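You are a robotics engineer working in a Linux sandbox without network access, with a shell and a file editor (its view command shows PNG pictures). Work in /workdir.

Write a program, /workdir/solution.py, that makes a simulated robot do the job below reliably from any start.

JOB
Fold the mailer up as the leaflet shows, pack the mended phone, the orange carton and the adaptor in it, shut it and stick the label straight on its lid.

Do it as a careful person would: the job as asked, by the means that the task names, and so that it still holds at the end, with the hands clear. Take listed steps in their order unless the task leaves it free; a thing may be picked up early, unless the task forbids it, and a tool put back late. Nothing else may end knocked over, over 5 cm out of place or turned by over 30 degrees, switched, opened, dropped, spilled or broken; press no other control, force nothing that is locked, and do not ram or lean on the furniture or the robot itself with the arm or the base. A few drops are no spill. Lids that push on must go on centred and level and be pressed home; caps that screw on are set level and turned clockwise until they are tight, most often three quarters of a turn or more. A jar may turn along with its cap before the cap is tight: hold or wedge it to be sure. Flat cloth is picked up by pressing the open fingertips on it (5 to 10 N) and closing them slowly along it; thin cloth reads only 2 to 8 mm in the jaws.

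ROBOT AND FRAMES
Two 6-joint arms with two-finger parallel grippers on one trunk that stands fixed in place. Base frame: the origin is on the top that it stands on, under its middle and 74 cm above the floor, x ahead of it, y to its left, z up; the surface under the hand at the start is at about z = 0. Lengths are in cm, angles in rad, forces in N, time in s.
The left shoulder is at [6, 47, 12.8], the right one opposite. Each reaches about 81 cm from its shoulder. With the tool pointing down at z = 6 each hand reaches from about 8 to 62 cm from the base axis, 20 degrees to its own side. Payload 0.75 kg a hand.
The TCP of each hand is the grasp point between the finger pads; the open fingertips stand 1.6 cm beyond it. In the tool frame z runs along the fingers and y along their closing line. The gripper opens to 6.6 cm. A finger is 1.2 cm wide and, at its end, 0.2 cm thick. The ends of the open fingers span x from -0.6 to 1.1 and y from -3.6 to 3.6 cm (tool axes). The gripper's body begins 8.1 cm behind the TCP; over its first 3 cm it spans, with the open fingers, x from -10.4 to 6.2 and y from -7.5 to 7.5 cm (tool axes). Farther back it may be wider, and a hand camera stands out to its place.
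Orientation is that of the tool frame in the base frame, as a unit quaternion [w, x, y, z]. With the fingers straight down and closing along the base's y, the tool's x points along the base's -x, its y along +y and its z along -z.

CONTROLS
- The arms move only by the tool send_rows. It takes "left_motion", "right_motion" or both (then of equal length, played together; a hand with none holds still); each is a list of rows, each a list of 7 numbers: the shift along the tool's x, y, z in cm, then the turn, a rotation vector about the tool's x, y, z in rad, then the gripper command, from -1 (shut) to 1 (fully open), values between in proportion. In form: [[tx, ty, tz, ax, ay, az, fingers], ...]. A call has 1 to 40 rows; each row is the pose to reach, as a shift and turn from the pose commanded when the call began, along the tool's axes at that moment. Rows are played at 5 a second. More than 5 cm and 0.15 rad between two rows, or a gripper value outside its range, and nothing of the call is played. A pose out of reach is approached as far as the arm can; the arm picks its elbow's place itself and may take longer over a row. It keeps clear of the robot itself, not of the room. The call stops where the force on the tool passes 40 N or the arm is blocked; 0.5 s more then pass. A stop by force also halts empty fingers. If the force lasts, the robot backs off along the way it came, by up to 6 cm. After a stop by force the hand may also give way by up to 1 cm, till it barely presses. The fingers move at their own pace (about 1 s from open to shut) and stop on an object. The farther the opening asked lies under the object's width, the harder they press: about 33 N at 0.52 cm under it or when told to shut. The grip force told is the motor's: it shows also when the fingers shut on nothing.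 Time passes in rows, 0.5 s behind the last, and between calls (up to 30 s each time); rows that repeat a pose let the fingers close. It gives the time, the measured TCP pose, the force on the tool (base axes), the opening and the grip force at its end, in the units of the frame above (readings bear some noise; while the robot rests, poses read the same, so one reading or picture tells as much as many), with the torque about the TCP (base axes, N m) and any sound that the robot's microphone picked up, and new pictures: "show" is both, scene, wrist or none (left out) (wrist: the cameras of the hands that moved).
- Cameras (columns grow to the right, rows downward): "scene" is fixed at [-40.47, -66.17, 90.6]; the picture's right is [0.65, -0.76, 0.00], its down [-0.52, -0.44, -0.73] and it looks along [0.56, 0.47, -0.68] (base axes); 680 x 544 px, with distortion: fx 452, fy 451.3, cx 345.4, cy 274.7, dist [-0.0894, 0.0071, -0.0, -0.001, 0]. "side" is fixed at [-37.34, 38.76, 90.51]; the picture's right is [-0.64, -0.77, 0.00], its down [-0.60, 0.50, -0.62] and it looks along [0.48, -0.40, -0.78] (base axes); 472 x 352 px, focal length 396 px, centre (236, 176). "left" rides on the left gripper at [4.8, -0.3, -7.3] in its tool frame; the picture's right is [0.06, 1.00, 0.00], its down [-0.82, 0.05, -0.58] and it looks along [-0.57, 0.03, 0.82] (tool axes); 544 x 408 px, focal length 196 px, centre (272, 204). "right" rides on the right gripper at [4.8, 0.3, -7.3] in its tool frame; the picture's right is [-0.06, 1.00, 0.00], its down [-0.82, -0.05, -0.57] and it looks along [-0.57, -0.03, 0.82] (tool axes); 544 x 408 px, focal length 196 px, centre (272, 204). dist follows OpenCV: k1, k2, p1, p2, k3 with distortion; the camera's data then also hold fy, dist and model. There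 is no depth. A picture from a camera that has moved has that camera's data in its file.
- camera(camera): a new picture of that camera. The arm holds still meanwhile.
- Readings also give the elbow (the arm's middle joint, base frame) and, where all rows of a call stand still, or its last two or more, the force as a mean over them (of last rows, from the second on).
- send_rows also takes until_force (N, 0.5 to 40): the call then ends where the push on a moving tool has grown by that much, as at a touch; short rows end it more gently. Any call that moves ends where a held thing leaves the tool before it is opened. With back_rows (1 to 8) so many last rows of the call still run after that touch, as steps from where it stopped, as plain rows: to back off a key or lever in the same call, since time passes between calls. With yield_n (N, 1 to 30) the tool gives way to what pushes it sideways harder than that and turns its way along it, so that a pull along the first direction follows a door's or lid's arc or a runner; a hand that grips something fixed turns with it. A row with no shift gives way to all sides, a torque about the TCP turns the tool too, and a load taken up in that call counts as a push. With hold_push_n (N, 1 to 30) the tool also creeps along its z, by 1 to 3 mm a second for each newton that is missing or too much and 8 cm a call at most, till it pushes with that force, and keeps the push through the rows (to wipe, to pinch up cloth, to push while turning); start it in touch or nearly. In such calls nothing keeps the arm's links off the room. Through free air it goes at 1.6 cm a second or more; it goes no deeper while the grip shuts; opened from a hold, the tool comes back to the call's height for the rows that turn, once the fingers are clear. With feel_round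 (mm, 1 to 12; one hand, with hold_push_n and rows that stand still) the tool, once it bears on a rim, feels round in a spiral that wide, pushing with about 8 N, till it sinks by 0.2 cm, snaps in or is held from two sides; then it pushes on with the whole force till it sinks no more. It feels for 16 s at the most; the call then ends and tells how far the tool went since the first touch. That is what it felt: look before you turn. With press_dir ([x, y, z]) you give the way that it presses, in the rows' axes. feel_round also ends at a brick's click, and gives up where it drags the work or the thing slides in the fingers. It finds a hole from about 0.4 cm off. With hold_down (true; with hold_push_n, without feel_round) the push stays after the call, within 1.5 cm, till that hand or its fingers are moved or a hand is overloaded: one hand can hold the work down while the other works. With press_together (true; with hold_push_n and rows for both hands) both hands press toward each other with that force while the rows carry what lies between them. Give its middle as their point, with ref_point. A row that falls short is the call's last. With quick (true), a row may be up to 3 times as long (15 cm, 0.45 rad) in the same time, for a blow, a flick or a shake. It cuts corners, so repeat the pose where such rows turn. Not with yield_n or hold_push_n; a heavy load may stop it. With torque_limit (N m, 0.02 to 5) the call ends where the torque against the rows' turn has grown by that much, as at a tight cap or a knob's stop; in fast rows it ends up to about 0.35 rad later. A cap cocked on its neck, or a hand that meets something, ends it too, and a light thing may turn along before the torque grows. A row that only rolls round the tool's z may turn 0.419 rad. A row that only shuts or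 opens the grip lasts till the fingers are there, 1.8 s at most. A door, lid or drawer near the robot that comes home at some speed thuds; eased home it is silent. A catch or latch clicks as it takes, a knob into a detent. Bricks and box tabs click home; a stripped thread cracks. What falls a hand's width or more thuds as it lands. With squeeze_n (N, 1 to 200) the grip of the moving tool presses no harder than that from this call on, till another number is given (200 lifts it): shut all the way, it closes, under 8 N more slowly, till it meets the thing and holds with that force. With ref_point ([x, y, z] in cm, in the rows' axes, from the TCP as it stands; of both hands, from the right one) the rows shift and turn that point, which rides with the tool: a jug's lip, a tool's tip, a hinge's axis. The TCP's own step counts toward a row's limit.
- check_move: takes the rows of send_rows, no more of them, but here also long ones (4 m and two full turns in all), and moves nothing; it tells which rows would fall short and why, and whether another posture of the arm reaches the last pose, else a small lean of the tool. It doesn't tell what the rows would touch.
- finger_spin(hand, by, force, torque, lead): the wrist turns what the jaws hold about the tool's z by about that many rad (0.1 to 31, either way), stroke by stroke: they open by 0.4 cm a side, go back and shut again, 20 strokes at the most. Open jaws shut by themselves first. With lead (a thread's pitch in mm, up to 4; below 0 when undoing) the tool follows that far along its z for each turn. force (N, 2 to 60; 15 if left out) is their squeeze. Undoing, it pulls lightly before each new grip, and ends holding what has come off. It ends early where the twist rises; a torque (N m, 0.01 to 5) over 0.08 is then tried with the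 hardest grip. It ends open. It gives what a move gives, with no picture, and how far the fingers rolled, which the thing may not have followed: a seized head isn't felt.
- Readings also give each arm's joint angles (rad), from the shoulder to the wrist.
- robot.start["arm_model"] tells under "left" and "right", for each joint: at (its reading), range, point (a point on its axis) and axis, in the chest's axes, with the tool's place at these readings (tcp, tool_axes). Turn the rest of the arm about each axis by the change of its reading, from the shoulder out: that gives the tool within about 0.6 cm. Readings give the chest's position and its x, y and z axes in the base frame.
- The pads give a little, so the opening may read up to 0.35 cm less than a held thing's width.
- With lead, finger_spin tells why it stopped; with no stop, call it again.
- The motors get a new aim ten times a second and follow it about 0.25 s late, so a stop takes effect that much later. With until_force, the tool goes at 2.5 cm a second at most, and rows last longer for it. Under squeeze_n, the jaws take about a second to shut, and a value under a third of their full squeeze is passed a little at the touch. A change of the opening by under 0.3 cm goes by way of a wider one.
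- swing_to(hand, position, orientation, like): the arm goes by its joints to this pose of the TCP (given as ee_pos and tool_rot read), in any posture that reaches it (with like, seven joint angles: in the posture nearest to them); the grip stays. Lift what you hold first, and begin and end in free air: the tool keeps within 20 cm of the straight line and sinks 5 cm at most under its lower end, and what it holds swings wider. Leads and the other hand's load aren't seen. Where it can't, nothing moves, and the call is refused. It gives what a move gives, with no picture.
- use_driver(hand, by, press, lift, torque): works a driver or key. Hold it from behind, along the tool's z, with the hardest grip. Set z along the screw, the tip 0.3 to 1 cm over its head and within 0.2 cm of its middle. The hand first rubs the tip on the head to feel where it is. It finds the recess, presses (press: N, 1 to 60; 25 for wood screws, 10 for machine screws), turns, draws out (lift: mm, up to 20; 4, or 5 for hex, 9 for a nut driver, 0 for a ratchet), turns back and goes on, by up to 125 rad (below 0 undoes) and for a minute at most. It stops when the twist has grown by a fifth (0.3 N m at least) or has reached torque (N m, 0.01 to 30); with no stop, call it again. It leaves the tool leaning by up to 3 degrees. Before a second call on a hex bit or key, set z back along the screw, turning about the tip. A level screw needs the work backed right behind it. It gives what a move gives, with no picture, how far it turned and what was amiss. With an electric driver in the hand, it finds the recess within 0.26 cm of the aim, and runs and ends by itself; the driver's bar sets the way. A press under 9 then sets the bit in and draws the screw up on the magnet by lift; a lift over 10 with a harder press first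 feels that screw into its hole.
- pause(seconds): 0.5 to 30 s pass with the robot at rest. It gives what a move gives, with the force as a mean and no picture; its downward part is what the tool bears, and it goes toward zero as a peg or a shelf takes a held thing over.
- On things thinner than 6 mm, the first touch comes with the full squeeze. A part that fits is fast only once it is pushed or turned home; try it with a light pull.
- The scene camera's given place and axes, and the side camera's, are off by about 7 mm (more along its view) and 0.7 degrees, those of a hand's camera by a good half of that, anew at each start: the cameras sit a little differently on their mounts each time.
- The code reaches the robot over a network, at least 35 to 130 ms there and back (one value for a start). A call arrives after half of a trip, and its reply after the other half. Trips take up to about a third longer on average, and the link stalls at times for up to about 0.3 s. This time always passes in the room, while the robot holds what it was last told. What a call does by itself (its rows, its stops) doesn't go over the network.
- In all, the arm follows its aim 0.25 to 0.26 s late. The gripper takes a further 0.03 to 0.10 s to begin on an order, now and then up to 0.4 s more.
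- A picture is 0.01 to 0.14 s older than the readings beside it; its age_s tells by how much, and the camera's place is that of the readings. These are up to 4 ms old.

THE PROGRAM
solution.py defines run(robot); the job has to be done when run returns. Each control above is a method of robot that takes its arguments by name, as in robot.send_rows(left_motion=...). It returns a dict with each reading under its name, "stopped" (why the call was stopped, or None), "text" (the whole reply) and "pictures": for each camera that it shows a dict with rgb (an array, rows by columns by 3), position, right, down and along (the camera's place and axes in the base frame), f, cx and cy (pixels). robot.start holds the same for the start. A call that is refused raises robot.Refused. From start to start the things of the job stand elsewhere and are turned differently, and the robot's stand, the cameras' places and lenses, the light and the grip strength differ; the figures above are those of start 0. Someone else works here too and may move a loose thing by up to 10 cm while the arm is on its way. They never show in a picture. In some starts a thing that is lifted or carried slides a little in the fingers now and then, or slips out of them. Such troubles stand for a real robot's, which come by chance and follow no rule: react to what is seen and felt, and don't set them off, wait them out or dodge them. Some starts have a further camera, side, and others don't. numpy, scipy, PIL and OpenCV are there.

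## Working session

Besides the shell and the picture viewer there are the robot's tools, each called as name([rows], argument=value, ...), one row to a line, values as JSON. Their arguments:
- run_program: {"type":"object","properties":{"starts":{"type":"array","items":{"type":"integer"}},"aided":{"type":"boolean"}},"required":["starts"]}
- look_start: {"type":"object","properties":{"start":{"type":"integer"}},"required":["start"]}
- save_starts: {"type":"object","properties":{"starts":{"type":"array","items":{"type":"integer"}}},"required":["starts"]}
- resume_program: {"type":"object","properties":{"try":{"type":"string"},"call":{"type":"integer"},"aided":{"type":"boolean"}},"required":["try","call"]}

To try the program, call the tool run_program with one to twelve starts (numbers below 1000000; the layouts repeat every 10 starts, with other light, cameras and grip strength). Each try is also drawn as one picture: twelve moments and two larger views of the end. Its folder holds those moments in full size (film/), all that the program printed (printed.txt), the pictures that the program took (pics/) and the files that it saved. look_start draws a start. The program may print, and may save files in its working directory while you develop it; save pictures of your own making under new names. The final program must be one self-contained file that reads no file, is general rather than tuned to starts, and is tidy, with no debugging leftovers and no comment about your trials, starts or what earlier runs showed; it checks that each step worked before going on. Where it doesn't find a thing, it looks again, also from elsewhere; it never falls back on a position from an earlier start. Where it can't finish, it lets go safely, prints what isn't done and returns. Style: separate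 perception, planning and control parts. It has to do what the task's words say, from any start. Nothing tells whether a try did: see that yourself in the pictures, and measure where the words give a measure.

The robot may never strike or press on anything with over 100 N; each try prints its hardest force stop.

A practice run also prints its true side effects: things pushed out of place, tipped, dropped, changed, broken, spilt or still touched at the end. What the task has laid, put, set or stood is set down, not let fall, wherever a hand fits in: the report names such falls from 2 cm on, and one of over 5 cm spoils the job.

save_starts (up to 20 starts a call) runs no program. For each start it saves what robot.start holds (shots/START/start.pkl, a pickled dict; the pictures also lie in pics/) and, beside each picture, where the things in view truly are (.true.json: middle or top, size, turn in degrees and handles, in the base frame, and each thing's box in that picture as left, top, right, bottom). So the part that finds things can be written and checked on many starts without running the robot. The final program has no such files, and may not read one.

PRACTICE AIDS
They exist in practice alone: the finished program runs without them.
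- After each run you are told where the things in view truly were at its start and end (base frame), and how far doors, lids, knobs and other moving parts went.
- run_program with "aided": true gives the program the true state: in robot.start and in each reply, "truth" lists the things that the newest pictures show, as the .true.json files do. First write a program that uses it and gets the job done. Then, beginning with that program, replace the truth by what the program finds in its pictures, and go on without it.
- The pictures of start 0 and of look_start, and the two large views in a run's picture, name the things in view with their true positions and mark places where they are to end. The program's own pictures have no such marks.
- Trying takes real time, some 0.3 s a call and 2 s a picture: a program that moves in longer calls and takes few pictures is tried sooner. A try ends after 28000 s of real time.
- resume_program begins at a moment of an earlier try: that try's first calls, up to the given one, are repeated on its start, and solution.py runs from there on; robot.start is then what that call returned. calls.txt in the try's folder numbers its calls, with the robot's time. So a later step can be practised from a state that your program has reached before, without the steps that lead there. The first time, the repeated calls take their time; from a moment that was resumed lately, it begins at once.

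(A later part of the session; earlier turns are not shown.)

View /workdir/pics/a.png

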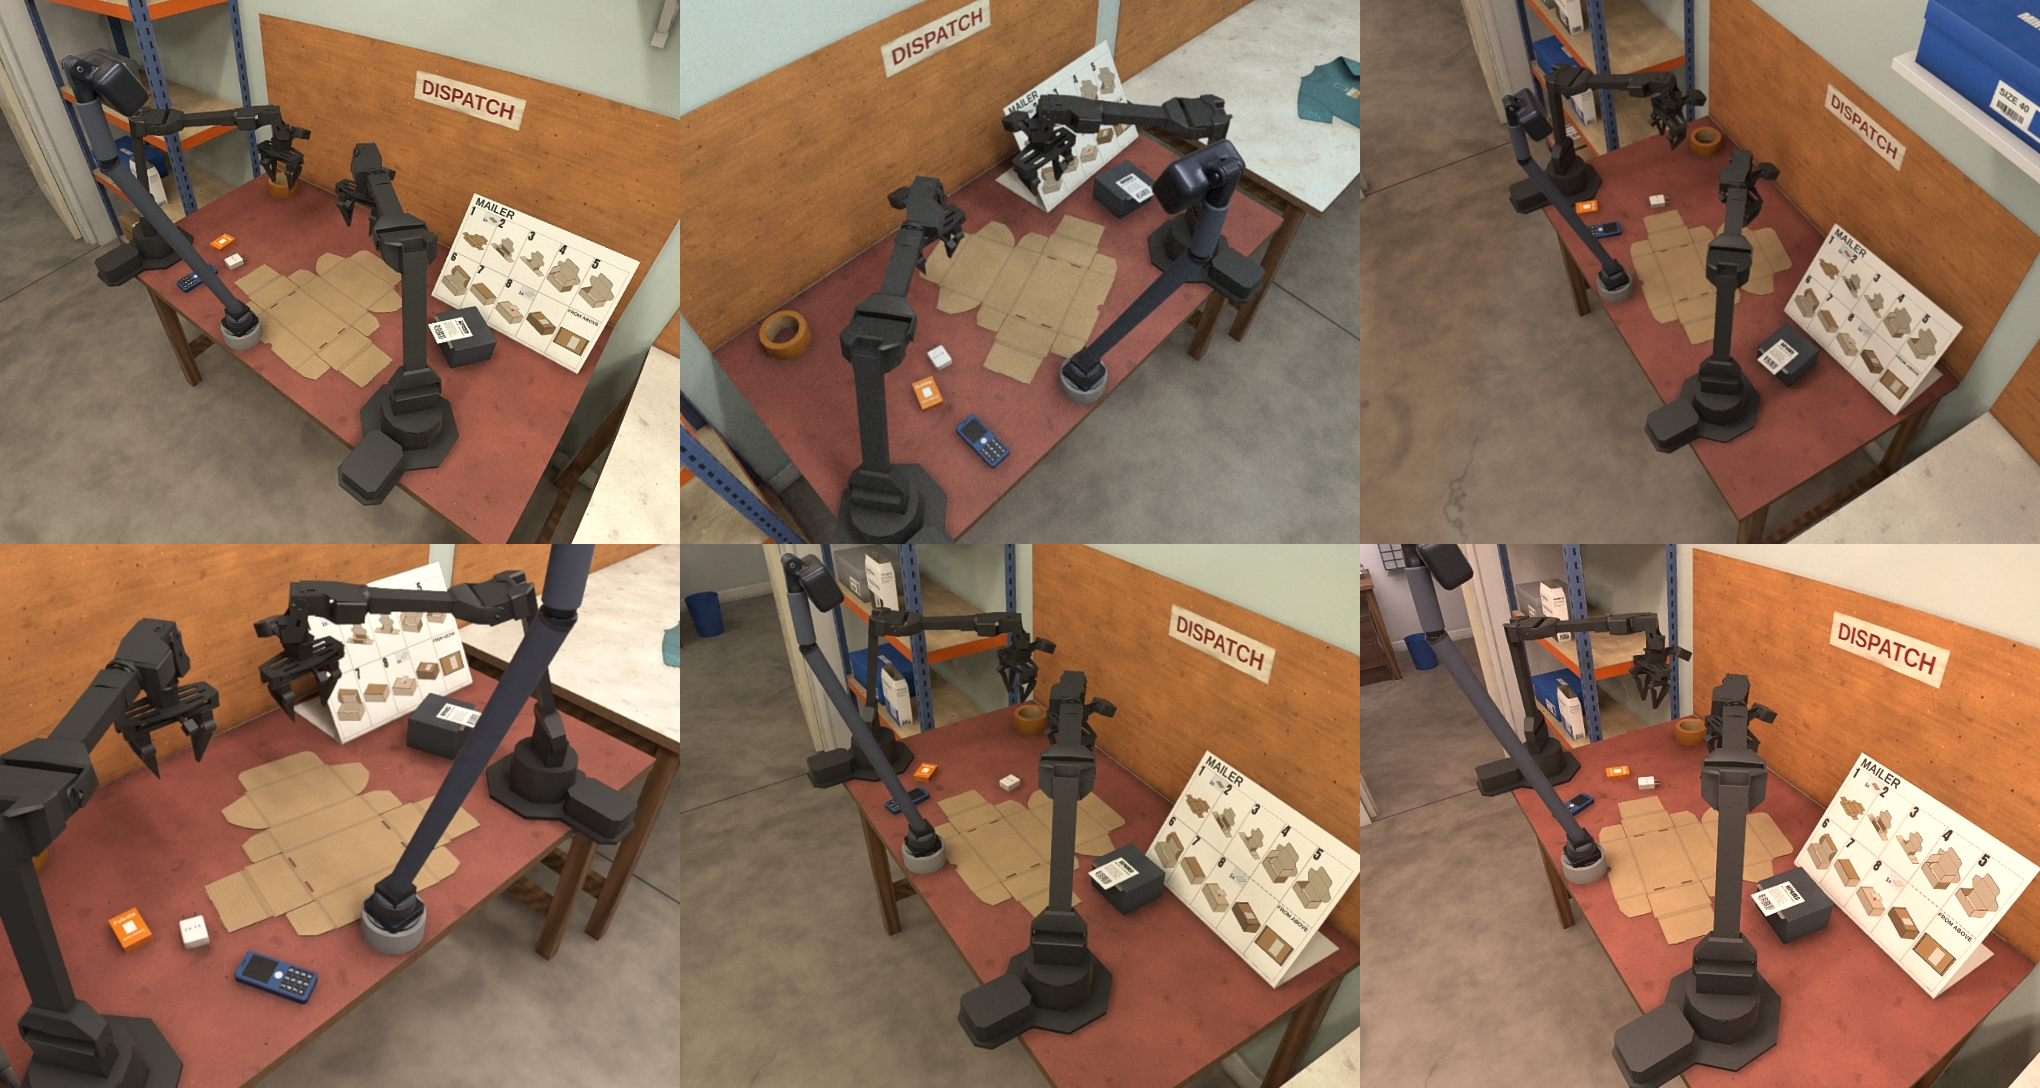

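View /workdir/pics/b.png

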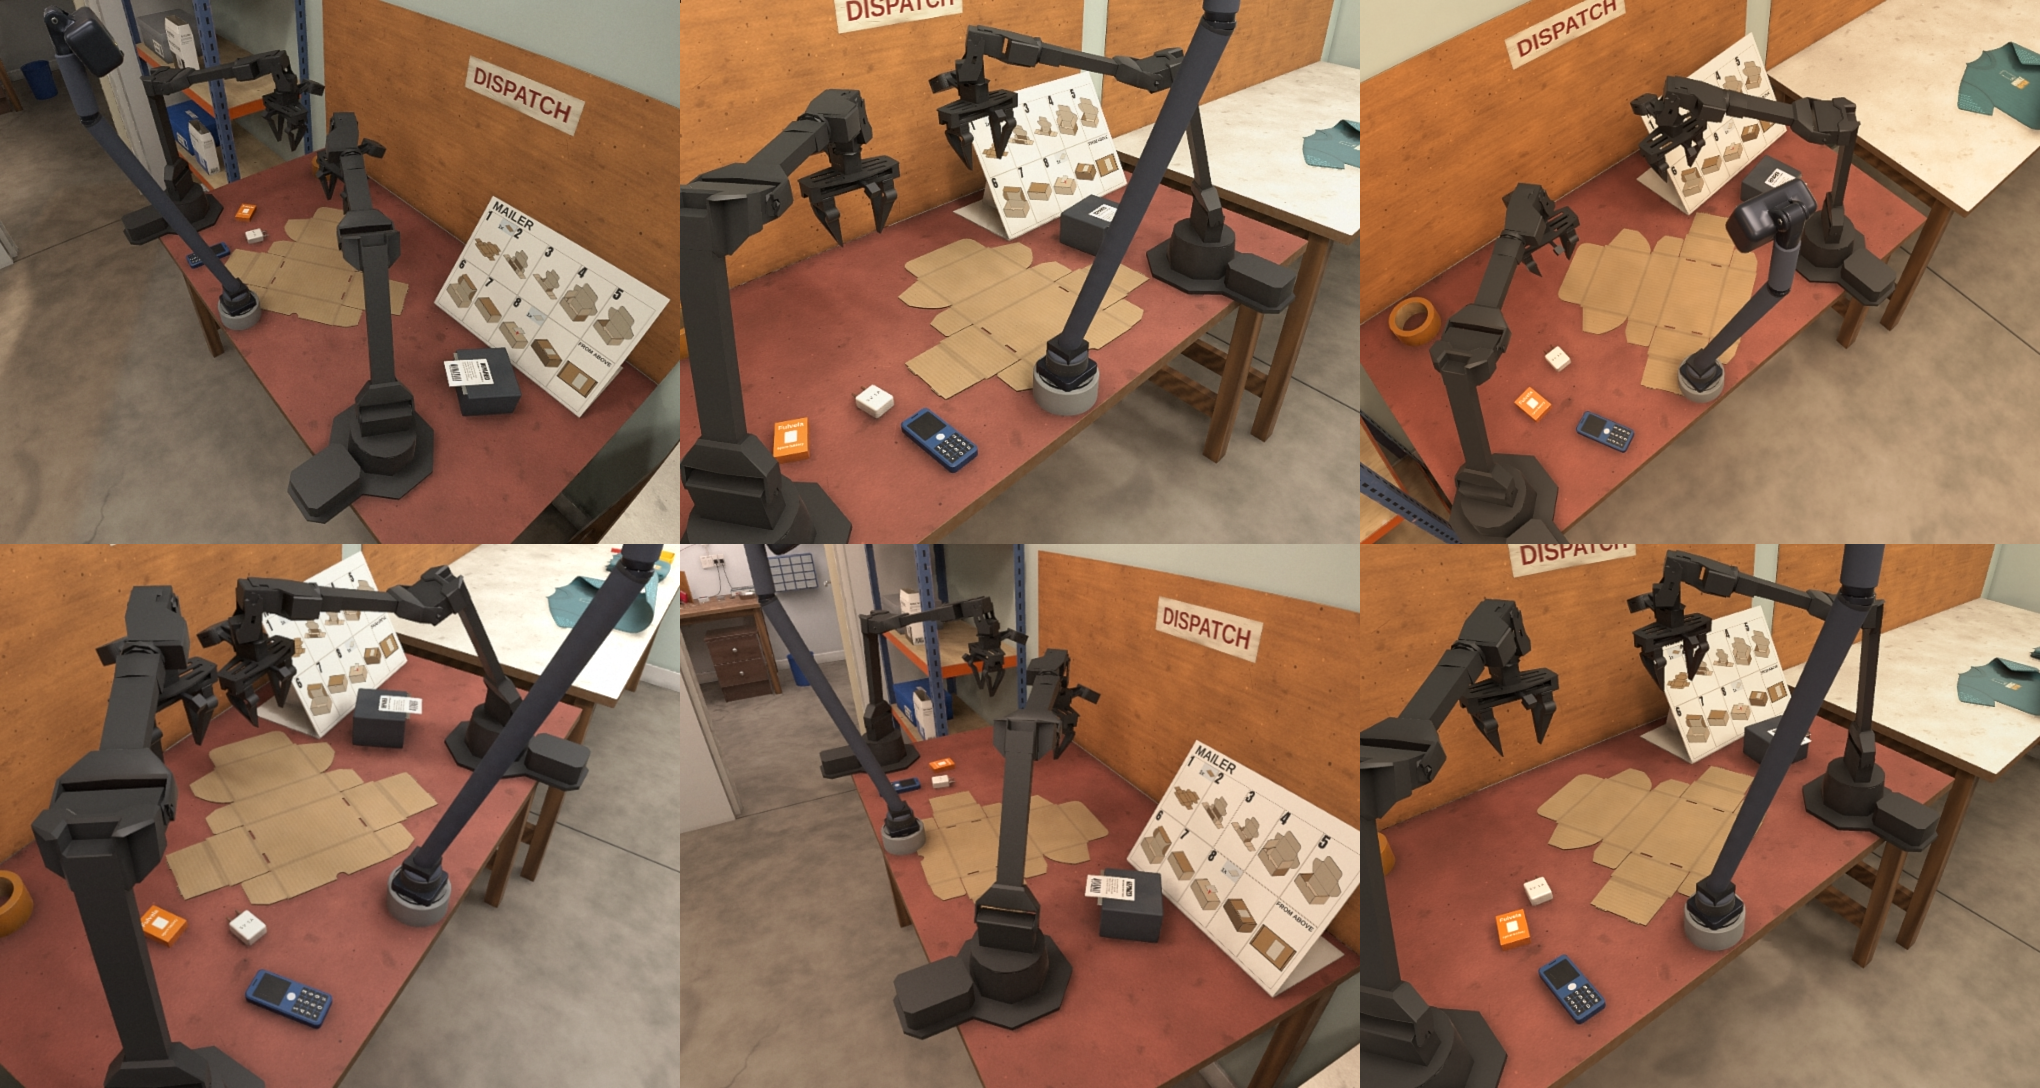

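```bash
cd /workdir; mkdir -p dev; cat > dev/base.py <<'E'
import numpy as np, cv2, time, pickle
from scipy.spatial.transform import Rotation as Rot
np.set_printoptions(precision=2, suppress=True, linewidth=200)
def q2R(q): return Rot.from_quat([q[1],q[2],q[3],q[0]]).as_matrix()
def R2q(R):
    q=Rot.from_matrix(R).as_quat(); return [float(q[3]),float(q[0]),float(q[1]),float(q[2])]
def unit(v): v=np.asarray(v,float); return v/np.linalg.norm(v)
def frame(z,y):
    z=unit(z); y=np.asarray(y,float); y=unit(y-z*(y@z)); return np.column_stack([np.cross(y,z),y,z])
def Rz(d): return Rot.from_euler('z',d,degrees=True).as_matrix()
def Rax(a,d): return Rot.from_rotvec(unit(a)*np.radians(d)).as_matrix()
DOWN=frame([0,0,-1],[0,1,0])
class Bot:
    def __init__(s,robot):
        s.r=robot; s.last=robot.start; s.cmd={}; s.grip={}; s.truth={}
        for h in('left','right'):
            s.cmd[h]=s.meas(h); s.grip[h]=float(np.clip(s.last[h+'_opening']/3.3-1,-1,1))
        s.note(robot.start)
    def note(s,r):
        if 'left_ee_pos' in r: s.last=r
        tr=r.get('truth') or []
        if isinstance(tr,dict): tr=tr.get('things',[])
        for t in tr: s.truth[t['name']]=t
        return r
    def meas(s,h): return np.array(s.last[h+'_ee_pos'],float),q2R(s.last[h+'_tool_rot'])
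    def force(s,h): return np.array(s.last[h+'_wrist_force'],float)
    def swing(s,h,p,R):
        r=s.note(s.r.swing_to(hand=h,position=[float(x) for x in p],orientation=R2q(R))); s.cmd[h]=(np.array(p,float),R); return r
    def play(s,paths,**kw):
        n=max(len(p) for p in paths.values())
        for i in range(0,n,40):
            args={}; ends={}
            for h,path in paths.items():
                path=(path+[path[-1]]*n)[i:min(n,i+40)]; p0,R0=s.cmd[h]
                args[h+'_motion']=[[*map(float,R0.T@(p-p0)),*map(float,Rot.from_matrix(R0.T@R).as_rotvec()),float(g)] for p,R,g in path]
                ends[h]=path[-1]
            r=s.note(s.r.send_rows(**args,**kw))
            for h,(p,R,g) in ends.items():
                s.cmd[h]=s.meas(h) if r['stopped'] else (np.array(p,float),R); s.grip[h]=g
            if r['stopped']: print('STOP',r['stopped']); break
        return r
    def line(s,h,way,step=3.0,rstep=0.14):
        p0,R0=s.cmd[h]; g0=s.grip[h]; out=[]
        for w in way:
            p=np.array(w[0],float); R=w[1] if len(w)>1 and w[1] is not None else R0; g=w[2] if len(w)>2 else g0
            rv=Rot.from_matrix(R0.T@R).as_rotvec()
            n=max(1,int(np.ceil(max(np.linalg.norm(p-p0)/step,np.linalg.norm(rv)/rstep))))
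            out+=[(p0+(p-p0)*k/n,R0@Rot.from_rotvec(rv*k/n).as_matrix(),g) for k in range(1,n+1)]
            p0,R0,g0=p,R,g
        return out
    def go(s,h,p,R=None,g=None,step=3.0,**kw):
        return s.play({h:s.line(h,[(p,R,s.grip[h] if g is None else g)],step)},**kw)
    def cam(s,c):
        r=s.note(s.r.camera(camera=c)); return r['pictures'][c]
    def rep(s,h,tag=''):
        p,R=s.meas(h); pc,Rc=s.cmd[h]
        print(tag,h,'cmd',pc,'err',p-pc,'rot',np.degrees(Rot.from_matrix(R@Rc.T).as_rotvec()),'F',s.force(h),'open',s.last[h+'_opening'],'t',s.last['clock'])
    def angles(s): return {k[7:]:v['now'] for k,v in s.truth.items() if 'now' in v and abs(v['now'])>0.5}
E
cat > dev/e1.py <<'E'
def run(robot):
    b=Bot(robot)
    print([m for m in dir(robot) if not m.startswith('_')])
    print(type(robot.start.get('truth')), list(b.truth))
    t=time.time()
    r=b.swing('right',[25,-12,25],DOWN); print(r['text']); print(list(r)); b.rep('right'); print(time.time()-t)
    r=b.go('right',[12,-9,25],show='wrist'); print(r['text']); print(list(r));b.rep('right'); print(time.time()-t)
    b.swing('left',[30,22,22],DOWN); b.rep('left')
    b.cam('left'); print(time.time()-t)
    b.go('left',[15,26,16]); b.rep('left'); b.cam('left')
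    # leaflet and feeder
    b.go('right',[26,-30,28]); b.rep('right')
    b.go('right',[24,-40,22],Rz(-30)@DOWN); b.rep('right'); b.cam('right')
    b.go('right',[32,-44,22],Rz(-10)@Rax([0,1,0],-30)@DOWN); b.rep('right'); b.cam('right')
    b.go('right',[26,-30,28],DOWN)
    # look at the left gripper with the right camera
    b.go('right',[25,-12,22],DOWN)
    b.go('right',[25,-6,22],Rz(90)@Rax([0,1,0],-50)@DOWN);b.rep('right')
    b.go('left',[25,12,20],DOWN); b.rep('left'); b.cam('right')
    b.go('left',[25,12,20],Rz(-90)@DOWN); b.rep('left'); b.cam('right')
    b.go('left',[25,12,20],Rz(-90)@DOWN,g=-1); b.go('left',[25,12,20],g=-1);b.rep('left'); b.cam('right')
    print(time.time()-t)
E
cat > mk.sh <<'E'
#!/bin/bash
cd /workdir; cat "$@" > solution.py
E
chmod +x mk.sh; ./mk.sh dev/base.py dev/e1.py
```

```text
(no output)
```

run_program(starts=[0], aided=true)

```text
start 0: the program ran to its end; ended at 25 s after 21 calls; force stops 0; side effects: none; picture: runs/002_start0/film.png
truly, at the start (base frame, cm): mailer middle [14.5, -9.0, 0.2], turned -95.0 degrees; mended phone middle [5.2, 25.9, 0.8], turned -93.0 degrees; mailer inside top [14.9, -9.0, 0.3], turned -95.0 degrees; orange carton middle [20.1, 32.6, 0.8], turned -87.0 degrees; adaptor middle [17.3, 22.6, 1.1], turned -102.0 degrees; label middle [29.2, -42.6, 7.5], turned -127.0 degrees; mailer lid middle [33.7, -10.6, 0.2], turned to -0.0 degrees (shut 90.0, open 0.0); mailer tuck flap middle [42.8, -11.3, 0.2], turned to -0.0 degrees (shut 90.0, open 0.0); mailer back wall middle [24.2, -9.8, 0.2], turned to -0.0 degrees (shut 90.0, open 0.0); mailer right lid wing middle [32.7, -22.4, 0.2], turned to 0.0 degrees (shut 90.0, open 0.0); mailer left lid wing middle [34.7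, 1.3, 0.2], turned to 0.0 degrees (shut 90.0, open 0.0); mailer right back ear middle [23.0, -22.5, 0.2], turned to 0.0 degrees (shut 90.0, open 0.0); mailer left back ear middle [25.1, 3.0, 0.2], turned to 0.0 degrees (shut 90.0, open 0.0); mailer left inner wall middle [16.3, 12.6, 0.2], turned to 0.0 degrees (shut 90.0, open 0.0); mailer left wall top middle [15.9, 8.8, 0.2], turned to 0.0 degrees (shut 90.0, open 0.0); mailer right outer wall middle [13.3, -22.8, 0.2], turned to 0.0 degrees (shut 90.0, open 0.0)
truly, at the end (base frame, cm): mailer middle [14.5, -9.0, 0.2], turned -95.0 degrees; mended phone middle [5.2, 25.9, 0.8], turned -93.0 degrees; mailer inside top [14.9, -9.0, 0.3], turned -95.0 degrees; orange carton middle [20.1, 32.6, 0.8], turned -87.0 degrees; adaptor middle [17.3, 22.6, 1.1], turned -102.0 degrees; label middle [29.2, -42.6, 7.5], turned -127.0 degrees; mailer left inner wall middle [16.3, 12.6, 0.2], turned to 0.0 degrees (shut 90.0, open 0.0); mailer left back ear middle [25.1, 3.0, 0.2], turned to 0.0 degrees (shut 90.0, open 0.0); mailer left wall top middle [15.9, 8.8, 0.2], turned to 0.0 degrees (shut 90.0, open 0.0); mailer back wall middle [24.2, -9.8, 0.2], turned to -0.0 degrees (shut 90.0, open 0.0); mailer left outer wall middle [15.6, 4.9, 0.2], turned to 0.0 degrees (shut 90.0, open 0.0); mailer lid middle [33.7, -10.6, 0.2], turned to -0.0 degrees (shut 90.0, open 0.0); mailer left lid wing middle [34.7, 1.3, 0.2], turned to 0.0 degrees (shut 90.0, open 0.0); mailer right back ear middle [23.0, -22.5, 0.2], turned to 0.0 degrees (shut 90.0, open 0.0); mailer left front ear middle [6.0, 4.5, 0.2], turned to -0.0 degrees (shut 90.0, open 0.0); mailer right lid wing middle [32.7, -22.4, 0.2], turned to 0.0 degrees (shut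 90.0, open 0.0)
truly, parts that move: mailer lid turns from 90 (shut) to 0 (open) degrees: -0 at the start, -0 to -0 on the way, -0 at the end; mailer tuck flap turns from 90 (shut) to 0 (open) degrees: -0 at the start, -0 to -0 on the way, -0 at the end; mailer back wall turns from 90 (shut) to 0 (open) degrees: -0 at the start, -0 to -0 on the way, -0 at the end; mailer right lid wing turns from 90 (shut) to 0 (open) degrees: 0 at the start, 0 to 0 on the way, 0 at the end; mailer left lid wing turns from 90 (shut) to 0 (open) degrees: 0 at the start, 0 to 0 on the way, 0 at the end; mailer right back ear turns from 90 (shut) to 0 (open) degrees: 0 at the start, 0 to 0 on the way, 0 at the end; mailer left back ear turns from 90 (shut) to 0 (open) degrees: 0 at the start, 0 to 0 on the way, 0 at the end; mailer left inner wall turns from 90 (shut) to 0 (open) degrees: 0 at the start, 0 to 0 on the way, 0 at the end
ight_elbow', 'chest position', 'chest axes', 'truth', 'pictures']
 right cmd [ 25. -12.  25.] err [ 0.21  0.34 -0.99] rot [-0.92  0.57  0.46] F [ 7.1 11.8  3.9] open 6.59 t 1.0
1.1592676639556885
clock: 2.5
left_ee_pos: [36.59, 19.99, 20.95]
left_tool_rot: [-0.006, 0.002, 1.0, 0.005]
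left_wrist_force: [-4.2, 2.2, -1.4]
left_moment: [-0.06, -0.21, 0.01]
left_opening: 6.59
left_finger_force: 0.0
left_joint angles: [0.723, 0.176, 0.0, 1.407, 0.002, 1.574, 0.719]
left_elbow: [14.3, 39.59, 41.3]
right_ee_pos: [12.04, -8.71, 23.99]
right_tool_rot: [-0.003, -0.002, 1.0, -0.014]
right_wrist_force: [2.3, 13.2, 5.0]
right_moment: [-0.18, 0.13, 0.01]
right_opening: 6.59
right_finger_force: 0.1
right_joint angles: [1.414, 0.115, 0.0, 1.388, 0.002, 1.667, 1.408]
right_elbow: [7.5, -37.8, 41.91]
right joints allow a turn about the tool's z of: [1.571, -4.363]
chest position: [-0.0, 0.01, 12.81]
chest axes: [[1.0, 0.0, 0.0], [0.0, 1.0, 0.0], [0.0, 0.0, 1.0]]
['stopped', 'text', 'clock', 'left_ee_pos', 'left_tool_rot', 'left_wrist_force', 'left_moment', 'left_opening', 'left_finger_force', 'left_joint angles', 'left_elbow', 'right_ee_pos', 'right_tool_rot', 'right_wrist_force', 'right_moment', 'right_opening', 'right_finger_force', 'right_joint angles', 'right_elbow', "right joints allow a turn about the tool's z of", 'chest position', 'chest axes', 'truth', 'pictures']
 right cmd [12. -9. 25.] err [ 0.04  0.29 -1.01] rot [-1.6   0.34  0.23] F [ 2.3 13.2  5. ] open 6.59 t 2.5
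3.4691710472106934
 left cmd [30. 22. 22.] err [ 0.21 -0.02 -0.83] rot [ 1.03  1.03 -0.23] F [ 8.7 -7.8  4.5] open 6.59 t 3.6
4.970158338546753
 left cmd [15. 26. 16.] err [ 0.05 -0.01 -0.24] rot [0.92 0.57 0.11] F [ 2.5 -7.   3.5] open 6.59 t 5.4
 right cmd [ 26. -30.  28.] err [ 0.17  0.25 -0.49] rot [-0.57  0.8   0.  ] F [4.2 4.8 0.9] open 6.59 t 7.8
 right cmd [ 24. -40.  22.] err [ 0.14  0.07 -0.21] rot [-0.1  0.5  0.2] F [5.9 2.2 3.5] open 6.59 t 9.2
 right cmd [ 32. -44.  22.] err [-0.11  0.1  -0.33] rot [ 0.12  1.02 -0.33] F [6.  1.3 4.4] open 6.59 t 10.8
 right cmd [25. -6. 22.] err [ 0.   -0.03 -0.34] rot [-0.6  -0.32  0.12] F [-0.8 -1.4  3.1] open 6.59 t 17.7
 left cmd [25. 12. 20.] err [-0.18  0.23 -0.77] rot [0.8  0.46 0.11] F [-5.1  9.5 -4.5] open 6.59 t 19.5
 left cmd [25. 12. 20.] err [-0.09  0.16 -0.7 ] rot [0.89 0.41 0.32] F [-2.9  5.  -3.1] open 6.59 t 22.5
 left cmd [25. 12. 20.] err [-0.08  0.15 -0.68] rot [ 0.81  0.49 -0.  ] F [-2.4  4.1 -3.1] open 0.0 t 24.9
31.780660152435303
```

```bash
cd /workdir; ls runs/002_start0 runs/002_start0/pics; head -c 1500 runs/002_start0/printed.txt; cat runs/002_start0/calls.txt | head -8; cat > mont.py <<'E'
import sys,cv2,numpy as np
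# usage: mont.py out cols scale files...
out,cols,sc=sys.argv[1],int(sys.argv[2]),float(sys.argv[3])
ims=[]
for f in sys.argv[4:]:
    im=cv2.imread(f); im=cv2.resize(im,None,fx=sc,fy=sc,interpolation=cv2.INTER_CUBIC if sc>1 else cv2.INTER_AREA)
    cv2.putText(im,f.split('/')[-1][:-4],(4,14),0,0.5,(0,255,255),1); ims.append(im)
H=max(i.shape[0] for i in ims); W=max(i.shape[1] for i in ims)
rows=(len(ims)+cols-1)//cols
M=np.zeros((rows*H,cols*W,3),np.uint8)
for k,i in enumerate(ims): M[k//cols*H:k//cols*H+i.shape[0],k%cols*W:k%cols*W+i.shape[1]]=i
cv2.imwrite(out,M)
E
python3 mont.py pics/a.png 3 1 runs/002_start0/pics/*.png
```

```text
runs/002_start0:
calls.txt
film
film.png
pics
printed.txt
solution.py

runs/002_start0/pics:
000_left.json
000_left.png
000_right.json
000_right.png
000_scene.json
000_scene.png
000_side.json
000_side.png
002_right.json
002_right.png
004_left.json
004_left.png
007_left.json
007_left.png
010_right.json
010_right.png
013_right.json
013_right.png
019_right.json
019_right.png
021_right.json
021_right.png
025_right.json
025_right.png
['Refused', 'start']
<class 'list'> ['mailer', 'mended phone', 'mailer inside', 'orange carton', 'adaptor', 'label', 'mailer lid', 'mailer tuck flap', 'mailer back wall', 'mailer right lid wing', 'mailer left lid wing', 'mailer right back ear', 'mailer left back ear', 'mailer left inner wall', 'mailer left wall top', 'mailer right outer wall']
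clock: 1.0
left_ee_pos: [36.59, 20.0, 20.94]
left_tool_rot: [-0.006, 0.002, 1.0, 0.005]
left_wrist_force: [-3.5, 2.4, -1.8]
left_moment: [-0.05, -0.21, -0.02]
left_opening: 6.59
left_finger_force: 0.0
left_joint angles: [0.723, 0.176, 0.0, 1.408, 0.002, 1.574, 0.719]
left_elbow: [14.3, 39.59, 41.3]
right_ee_pos: [25.21, -11.66, 24.01]
right_tool_rot: [-0.005, -0.004, 1.0, -0.008]
right_wrist_force: [7.1, 11.8, 3.9]
right_moment: [0.2, -0.15, 0.01]
right_opening: 6.59
right_finger_force: 0.1
right_joint angles: [1.072, 0.162, 0.0, 1.325, 0.002, 1.676, 1.065]
right_elbow: [11.09, -37.59, 41.41]
chest position: [-0.0, 0.01, 12.81]
chest axes: [[1.0, 0.0, 0.0], [0.0, 1.0, 0.0], [0.0, 0.0, 1.0]]
['stopped', 'text', 'clock', 'left_ee_pos', 'left_tool_rot', 'left_wrist_force', 'left_moment', 'left_opening', 'left_finger_force', 'left_joint angles', 'left_elbow', 'right_ee_pos', 'right_tool_rot', 'right_wrist_force', 'right_moment', 'right_opening', 'right_finger_force', 'right_joint angles', 'right_elbow', 'chest position', 'chest axes', 'truth', 'pictures']
 right cmd [ 25. -12.  25.] err [ 0.21  0.34 -0.99] rot [-0.92  0.57  0.46] F [ 7.1 111 1.0 s swing_to
2 2.5 s send_rows
3 3.6 s swing_to
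4 3.6 s camera
5 5.4 s send_rows
6 5.5 s camera
7 7.8 s send_rows
8 9.2 s send_rows
```

View /workdir/pics/a.png

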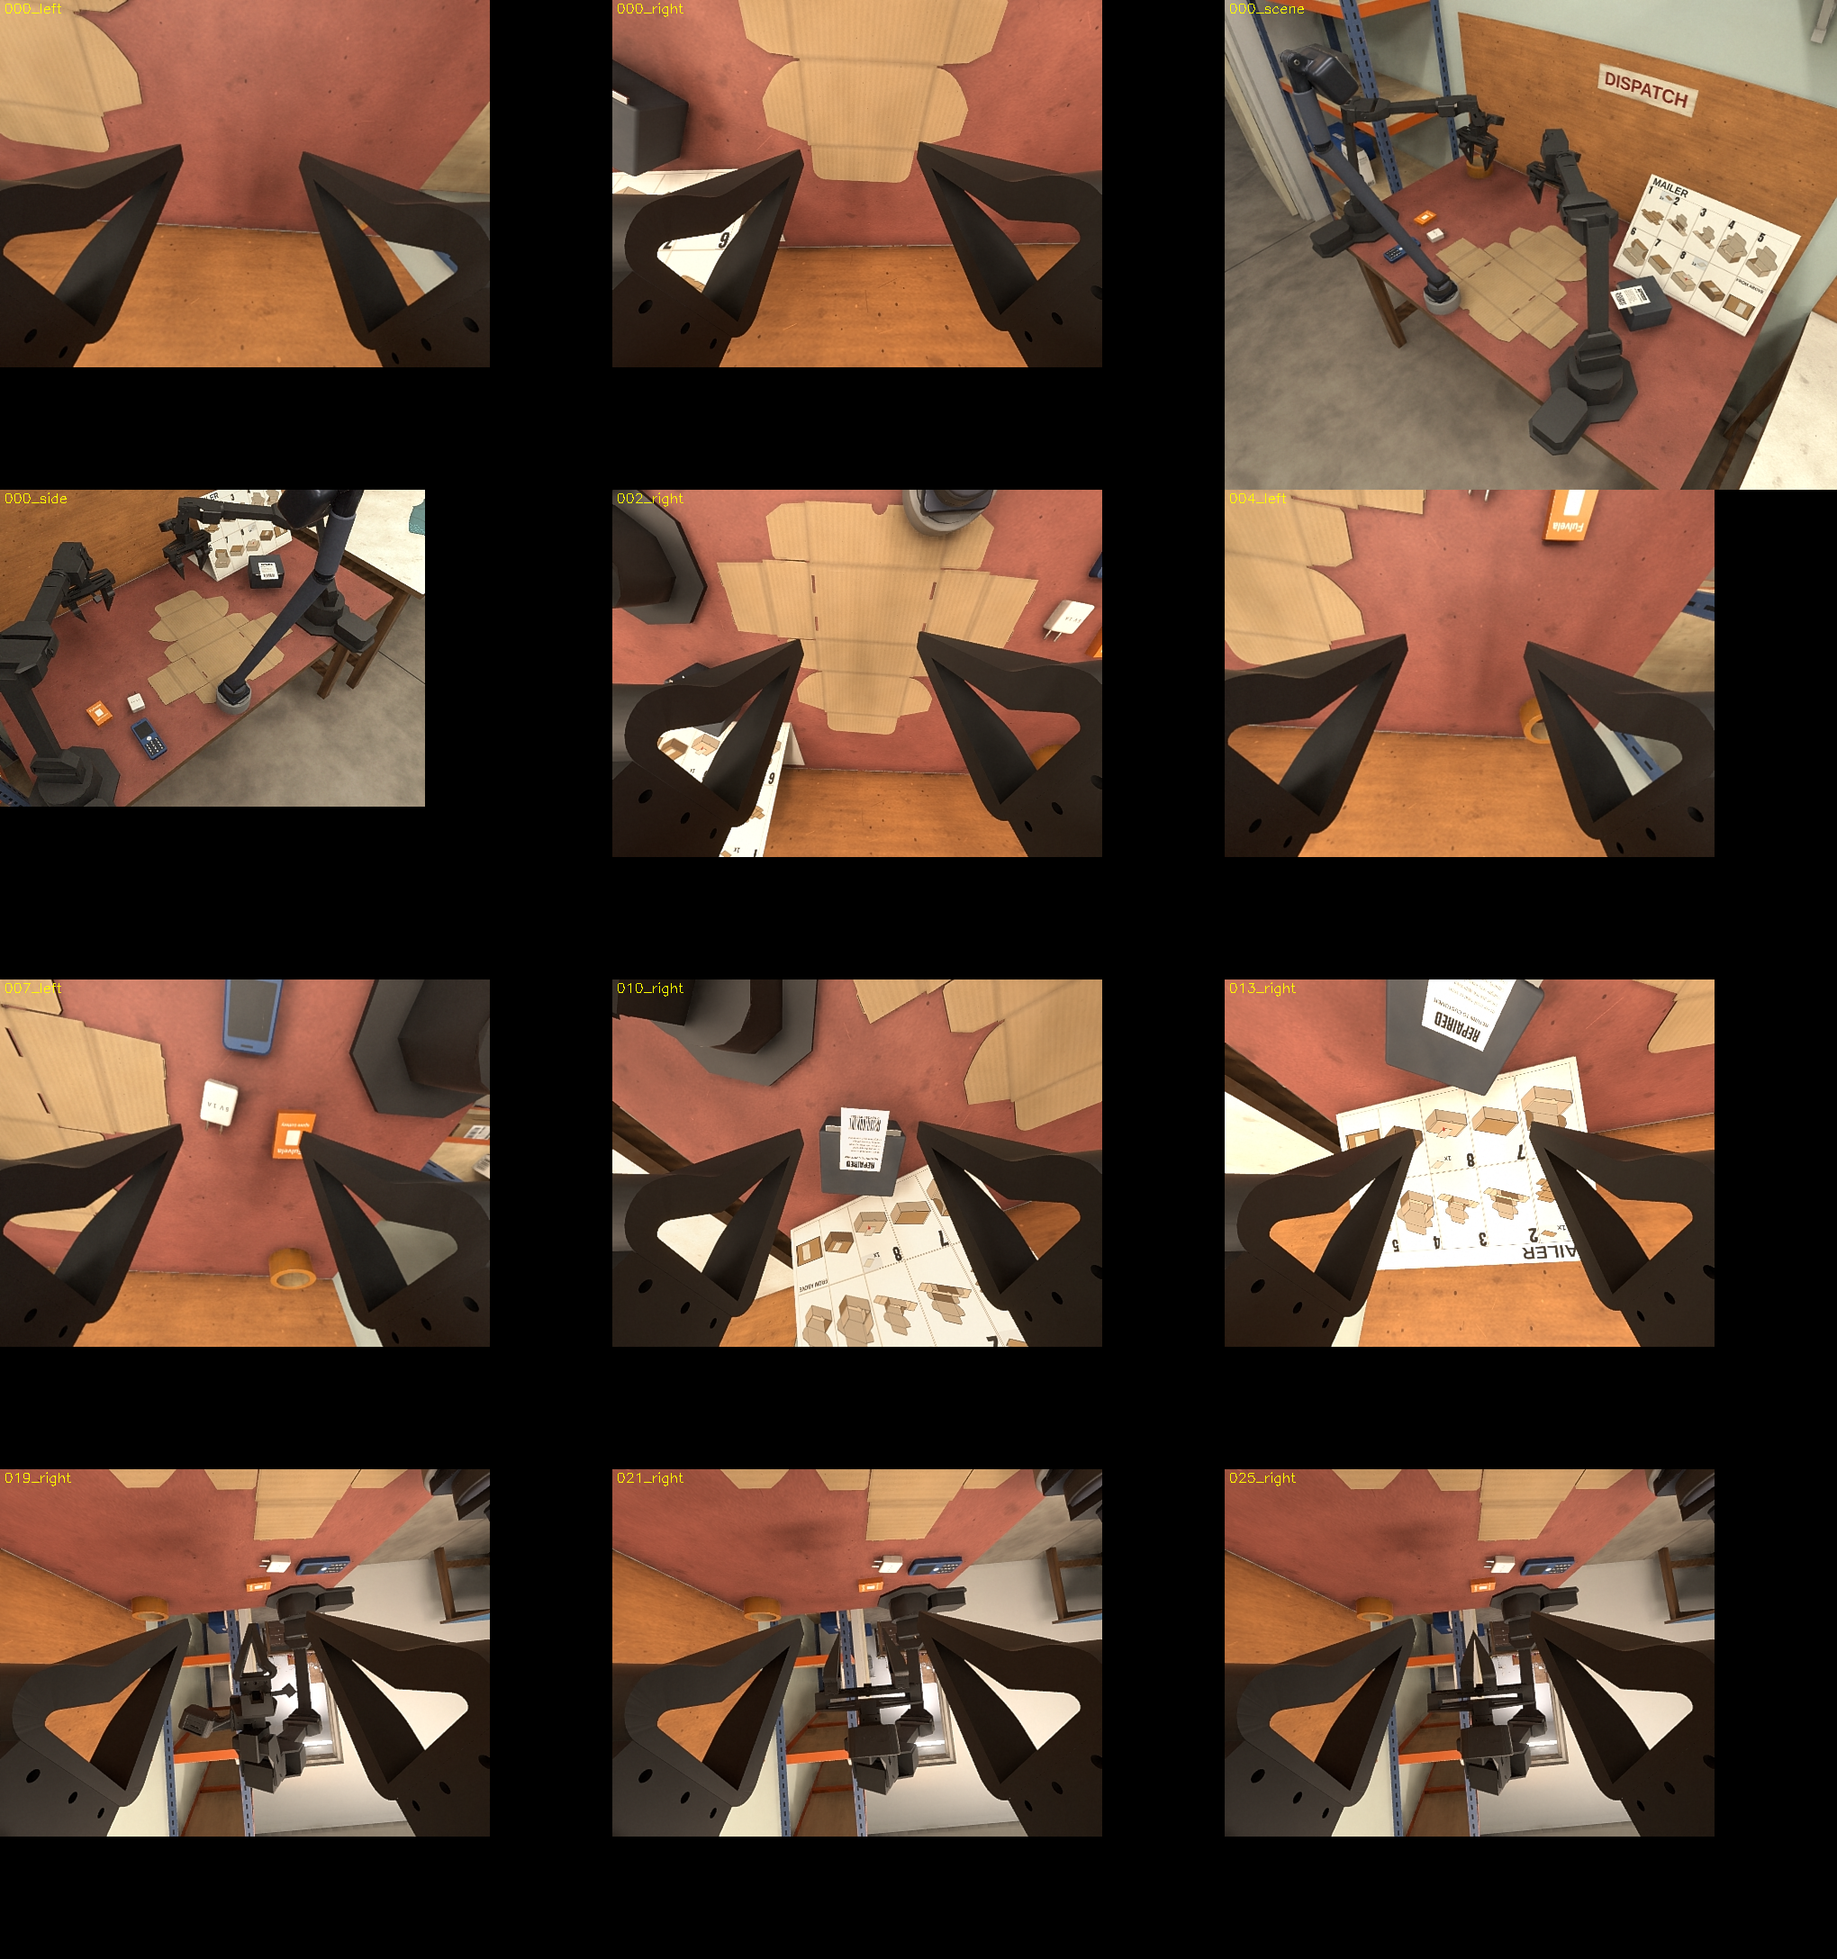

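```bash
cd /workdir; python3 -c "
import cv2, numpy as np
d='runs/002_start0/pics/'
ims=[cv2.imread(d+n+'_right.png')[160:370,190:370][::-1,::-1] for n in('019','021','025')]
im=np.hstack(ims); im=(255*(im/255.)**0.6).astype(np.uint8)
a=cv2.resize(im,None,fx=3,fy=3,interpolation=cv2.INTER_CUBIC)
l=cv2.resize(cv2.imread(d+'010_right.png')[130:408,180:450][::-1,::-1],None,fx=3,fy=3,interpolation=cv2.INTER_CUBIC)
m=cv2.resize(cv2.imread(d+'013_right.png')[60:338,120:390][::-1,::-1],None,fx=3,fy=3,interpolation=cv2.INTER_CUBIC)
cv2.imwrite('pics/a.png', np.vstack([a,np.hstack([l,m])]))
"
```

```text
(no output)
```

View /workdir/pics/a.png

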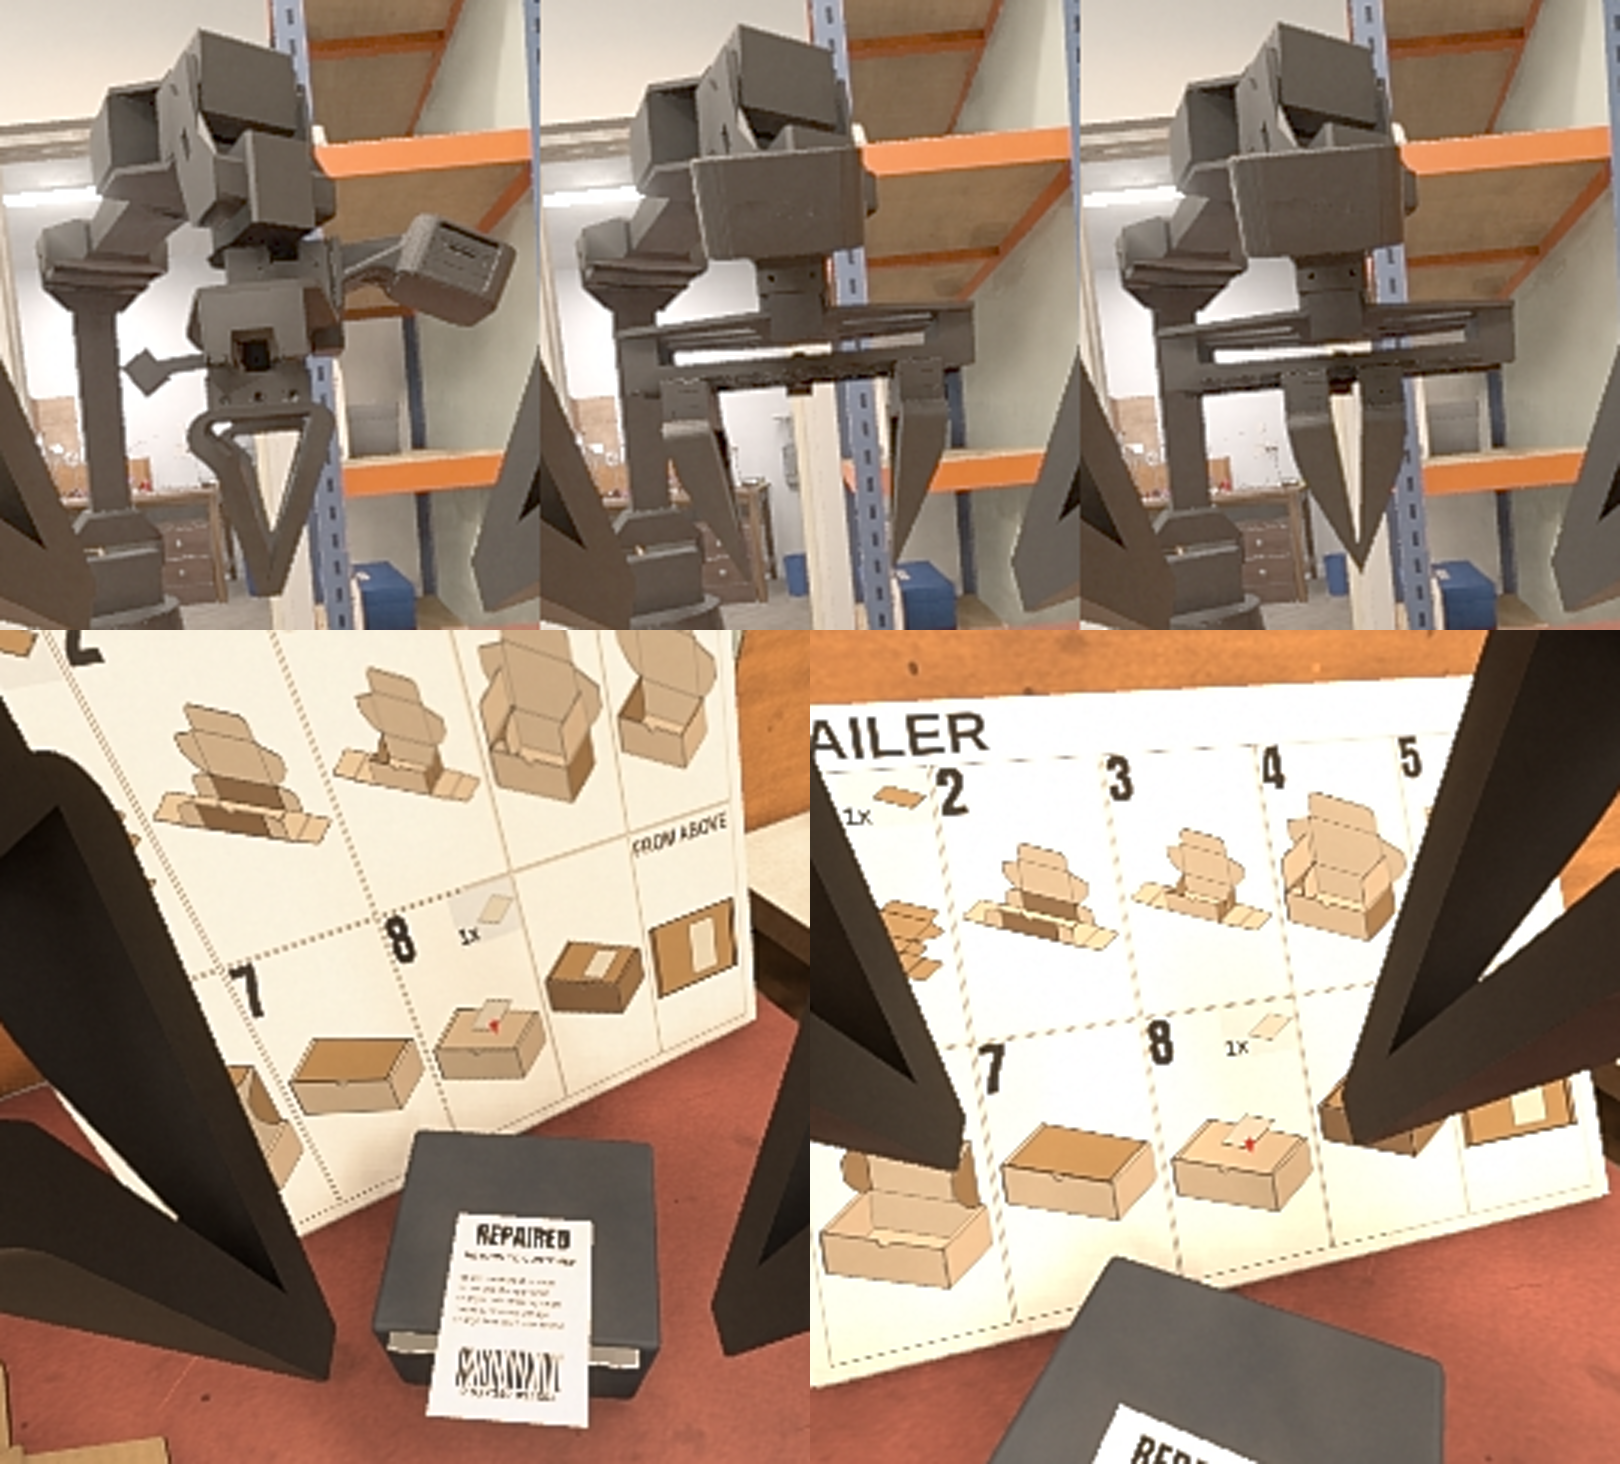

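```bash
cd /workdir; cat > geo.py <<'E'
import json,glob,numpy as np,collections
np.set_printoptions(precision=2,suppress=True)
acc=collections.defaultdict(list)
for s in range(10):
    T={}
    for ss in (s,s+10):
      for f in glob.glob(f'shots/{ss}/pics/*.true.json'):
        for t in json.load(open(f))['things']: T[t['name']]=t
    c=np.array(T['mailer']['centre'][:2])
    far=T.get('mailer tuck flap') or T['mailer lid']
    d=np.array(far.get('handles',[far['centre']])[0][:2])-c; u=d/np.linalg.norm(d); R=np.array([u,[-u[1],u[0]]])
    for n,t in T.items():
        if n.startswith('mailer '):
            for k in('centre','pivot','handles','top'):
                if k in t:
                    p=R@(np.array(t[k]).ravel()[:2]-c); p[1]=abs(p[1]); acc[n.replace('left ','').replace('right ',''),k].append(p)
for k in sorted(acc): print(k,np.mean(acc[k],0),len(acc[k]))
E
python3 geo.py
python3 -c "
import cv2
im=cv2.imread('runs/002_start0/pics/002_right.png')[0:280,100:490]
cv2.imwrite('pics/a.png',cv2.resize(im,None,fx=4,fy=4,interpolation=cv2.INTER_CUBIC))"
```

```text
('mailer back ear', 'centre') [ 9.58 12.76] 19
('mailer back ear', 'handles') [ 9.17 14.94] 19
('mailer back ear', 'pivot') [9.77 9.99] 19
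('mailer back wall', 'centre') [9.73 0.04] 10
('mailer back wall', 'pivot') [6.14 0.03] 10
('mailer front ear', 'centre') [-9.65 12.76] 1
('mailer front ear', 'handles') [-9.27 14.92] 1
('mailer front ear', 'pivot') [-9.84 10.  ] 1
('mailer front wall', 'centre') [-9.72  0.02] 1
('mailer front wall', 'pivot') [-6.22  0.03] 1
('mailer inner wall', 'centre') [-0.   21.61] 9
('mailer inner wall', 'handles') [-0.   24.31] 9
('mailer inner wall', 'pivot') [ 0.  18.1] 9
('mailer inside', 'top') [0.39 0.03] 10
('mailer lid', 'centre') [19.24  0.02] 10
('mailer lid', 'pivot') [13.25  0.03] 10
('mailer lid wing', 'centre') [19.28 11.86] 20
('mailer lid wing', 'handles') [20.48 14.6 ] 20
('mailer lid wing', 'pivot') [19.07  9.2 ] 20
('mailer outer wall', 'centre') [-0.01 13.88] 15
('mailer outer wall', 'pivot') [-0.01 10.32] 15
('mailer tuck flap', 'centre') [28.42  0.03] 9
('mailer tuck flap', 'handles') [30.84  0.  ] 9
('mailer tuck flap', 'pivot') [25.22  0.03] 9
('mailer wall top', 'centre') [-0.   17.77] 11
('mailer wall top', 'pivot') [-0.   17.42] 11
```

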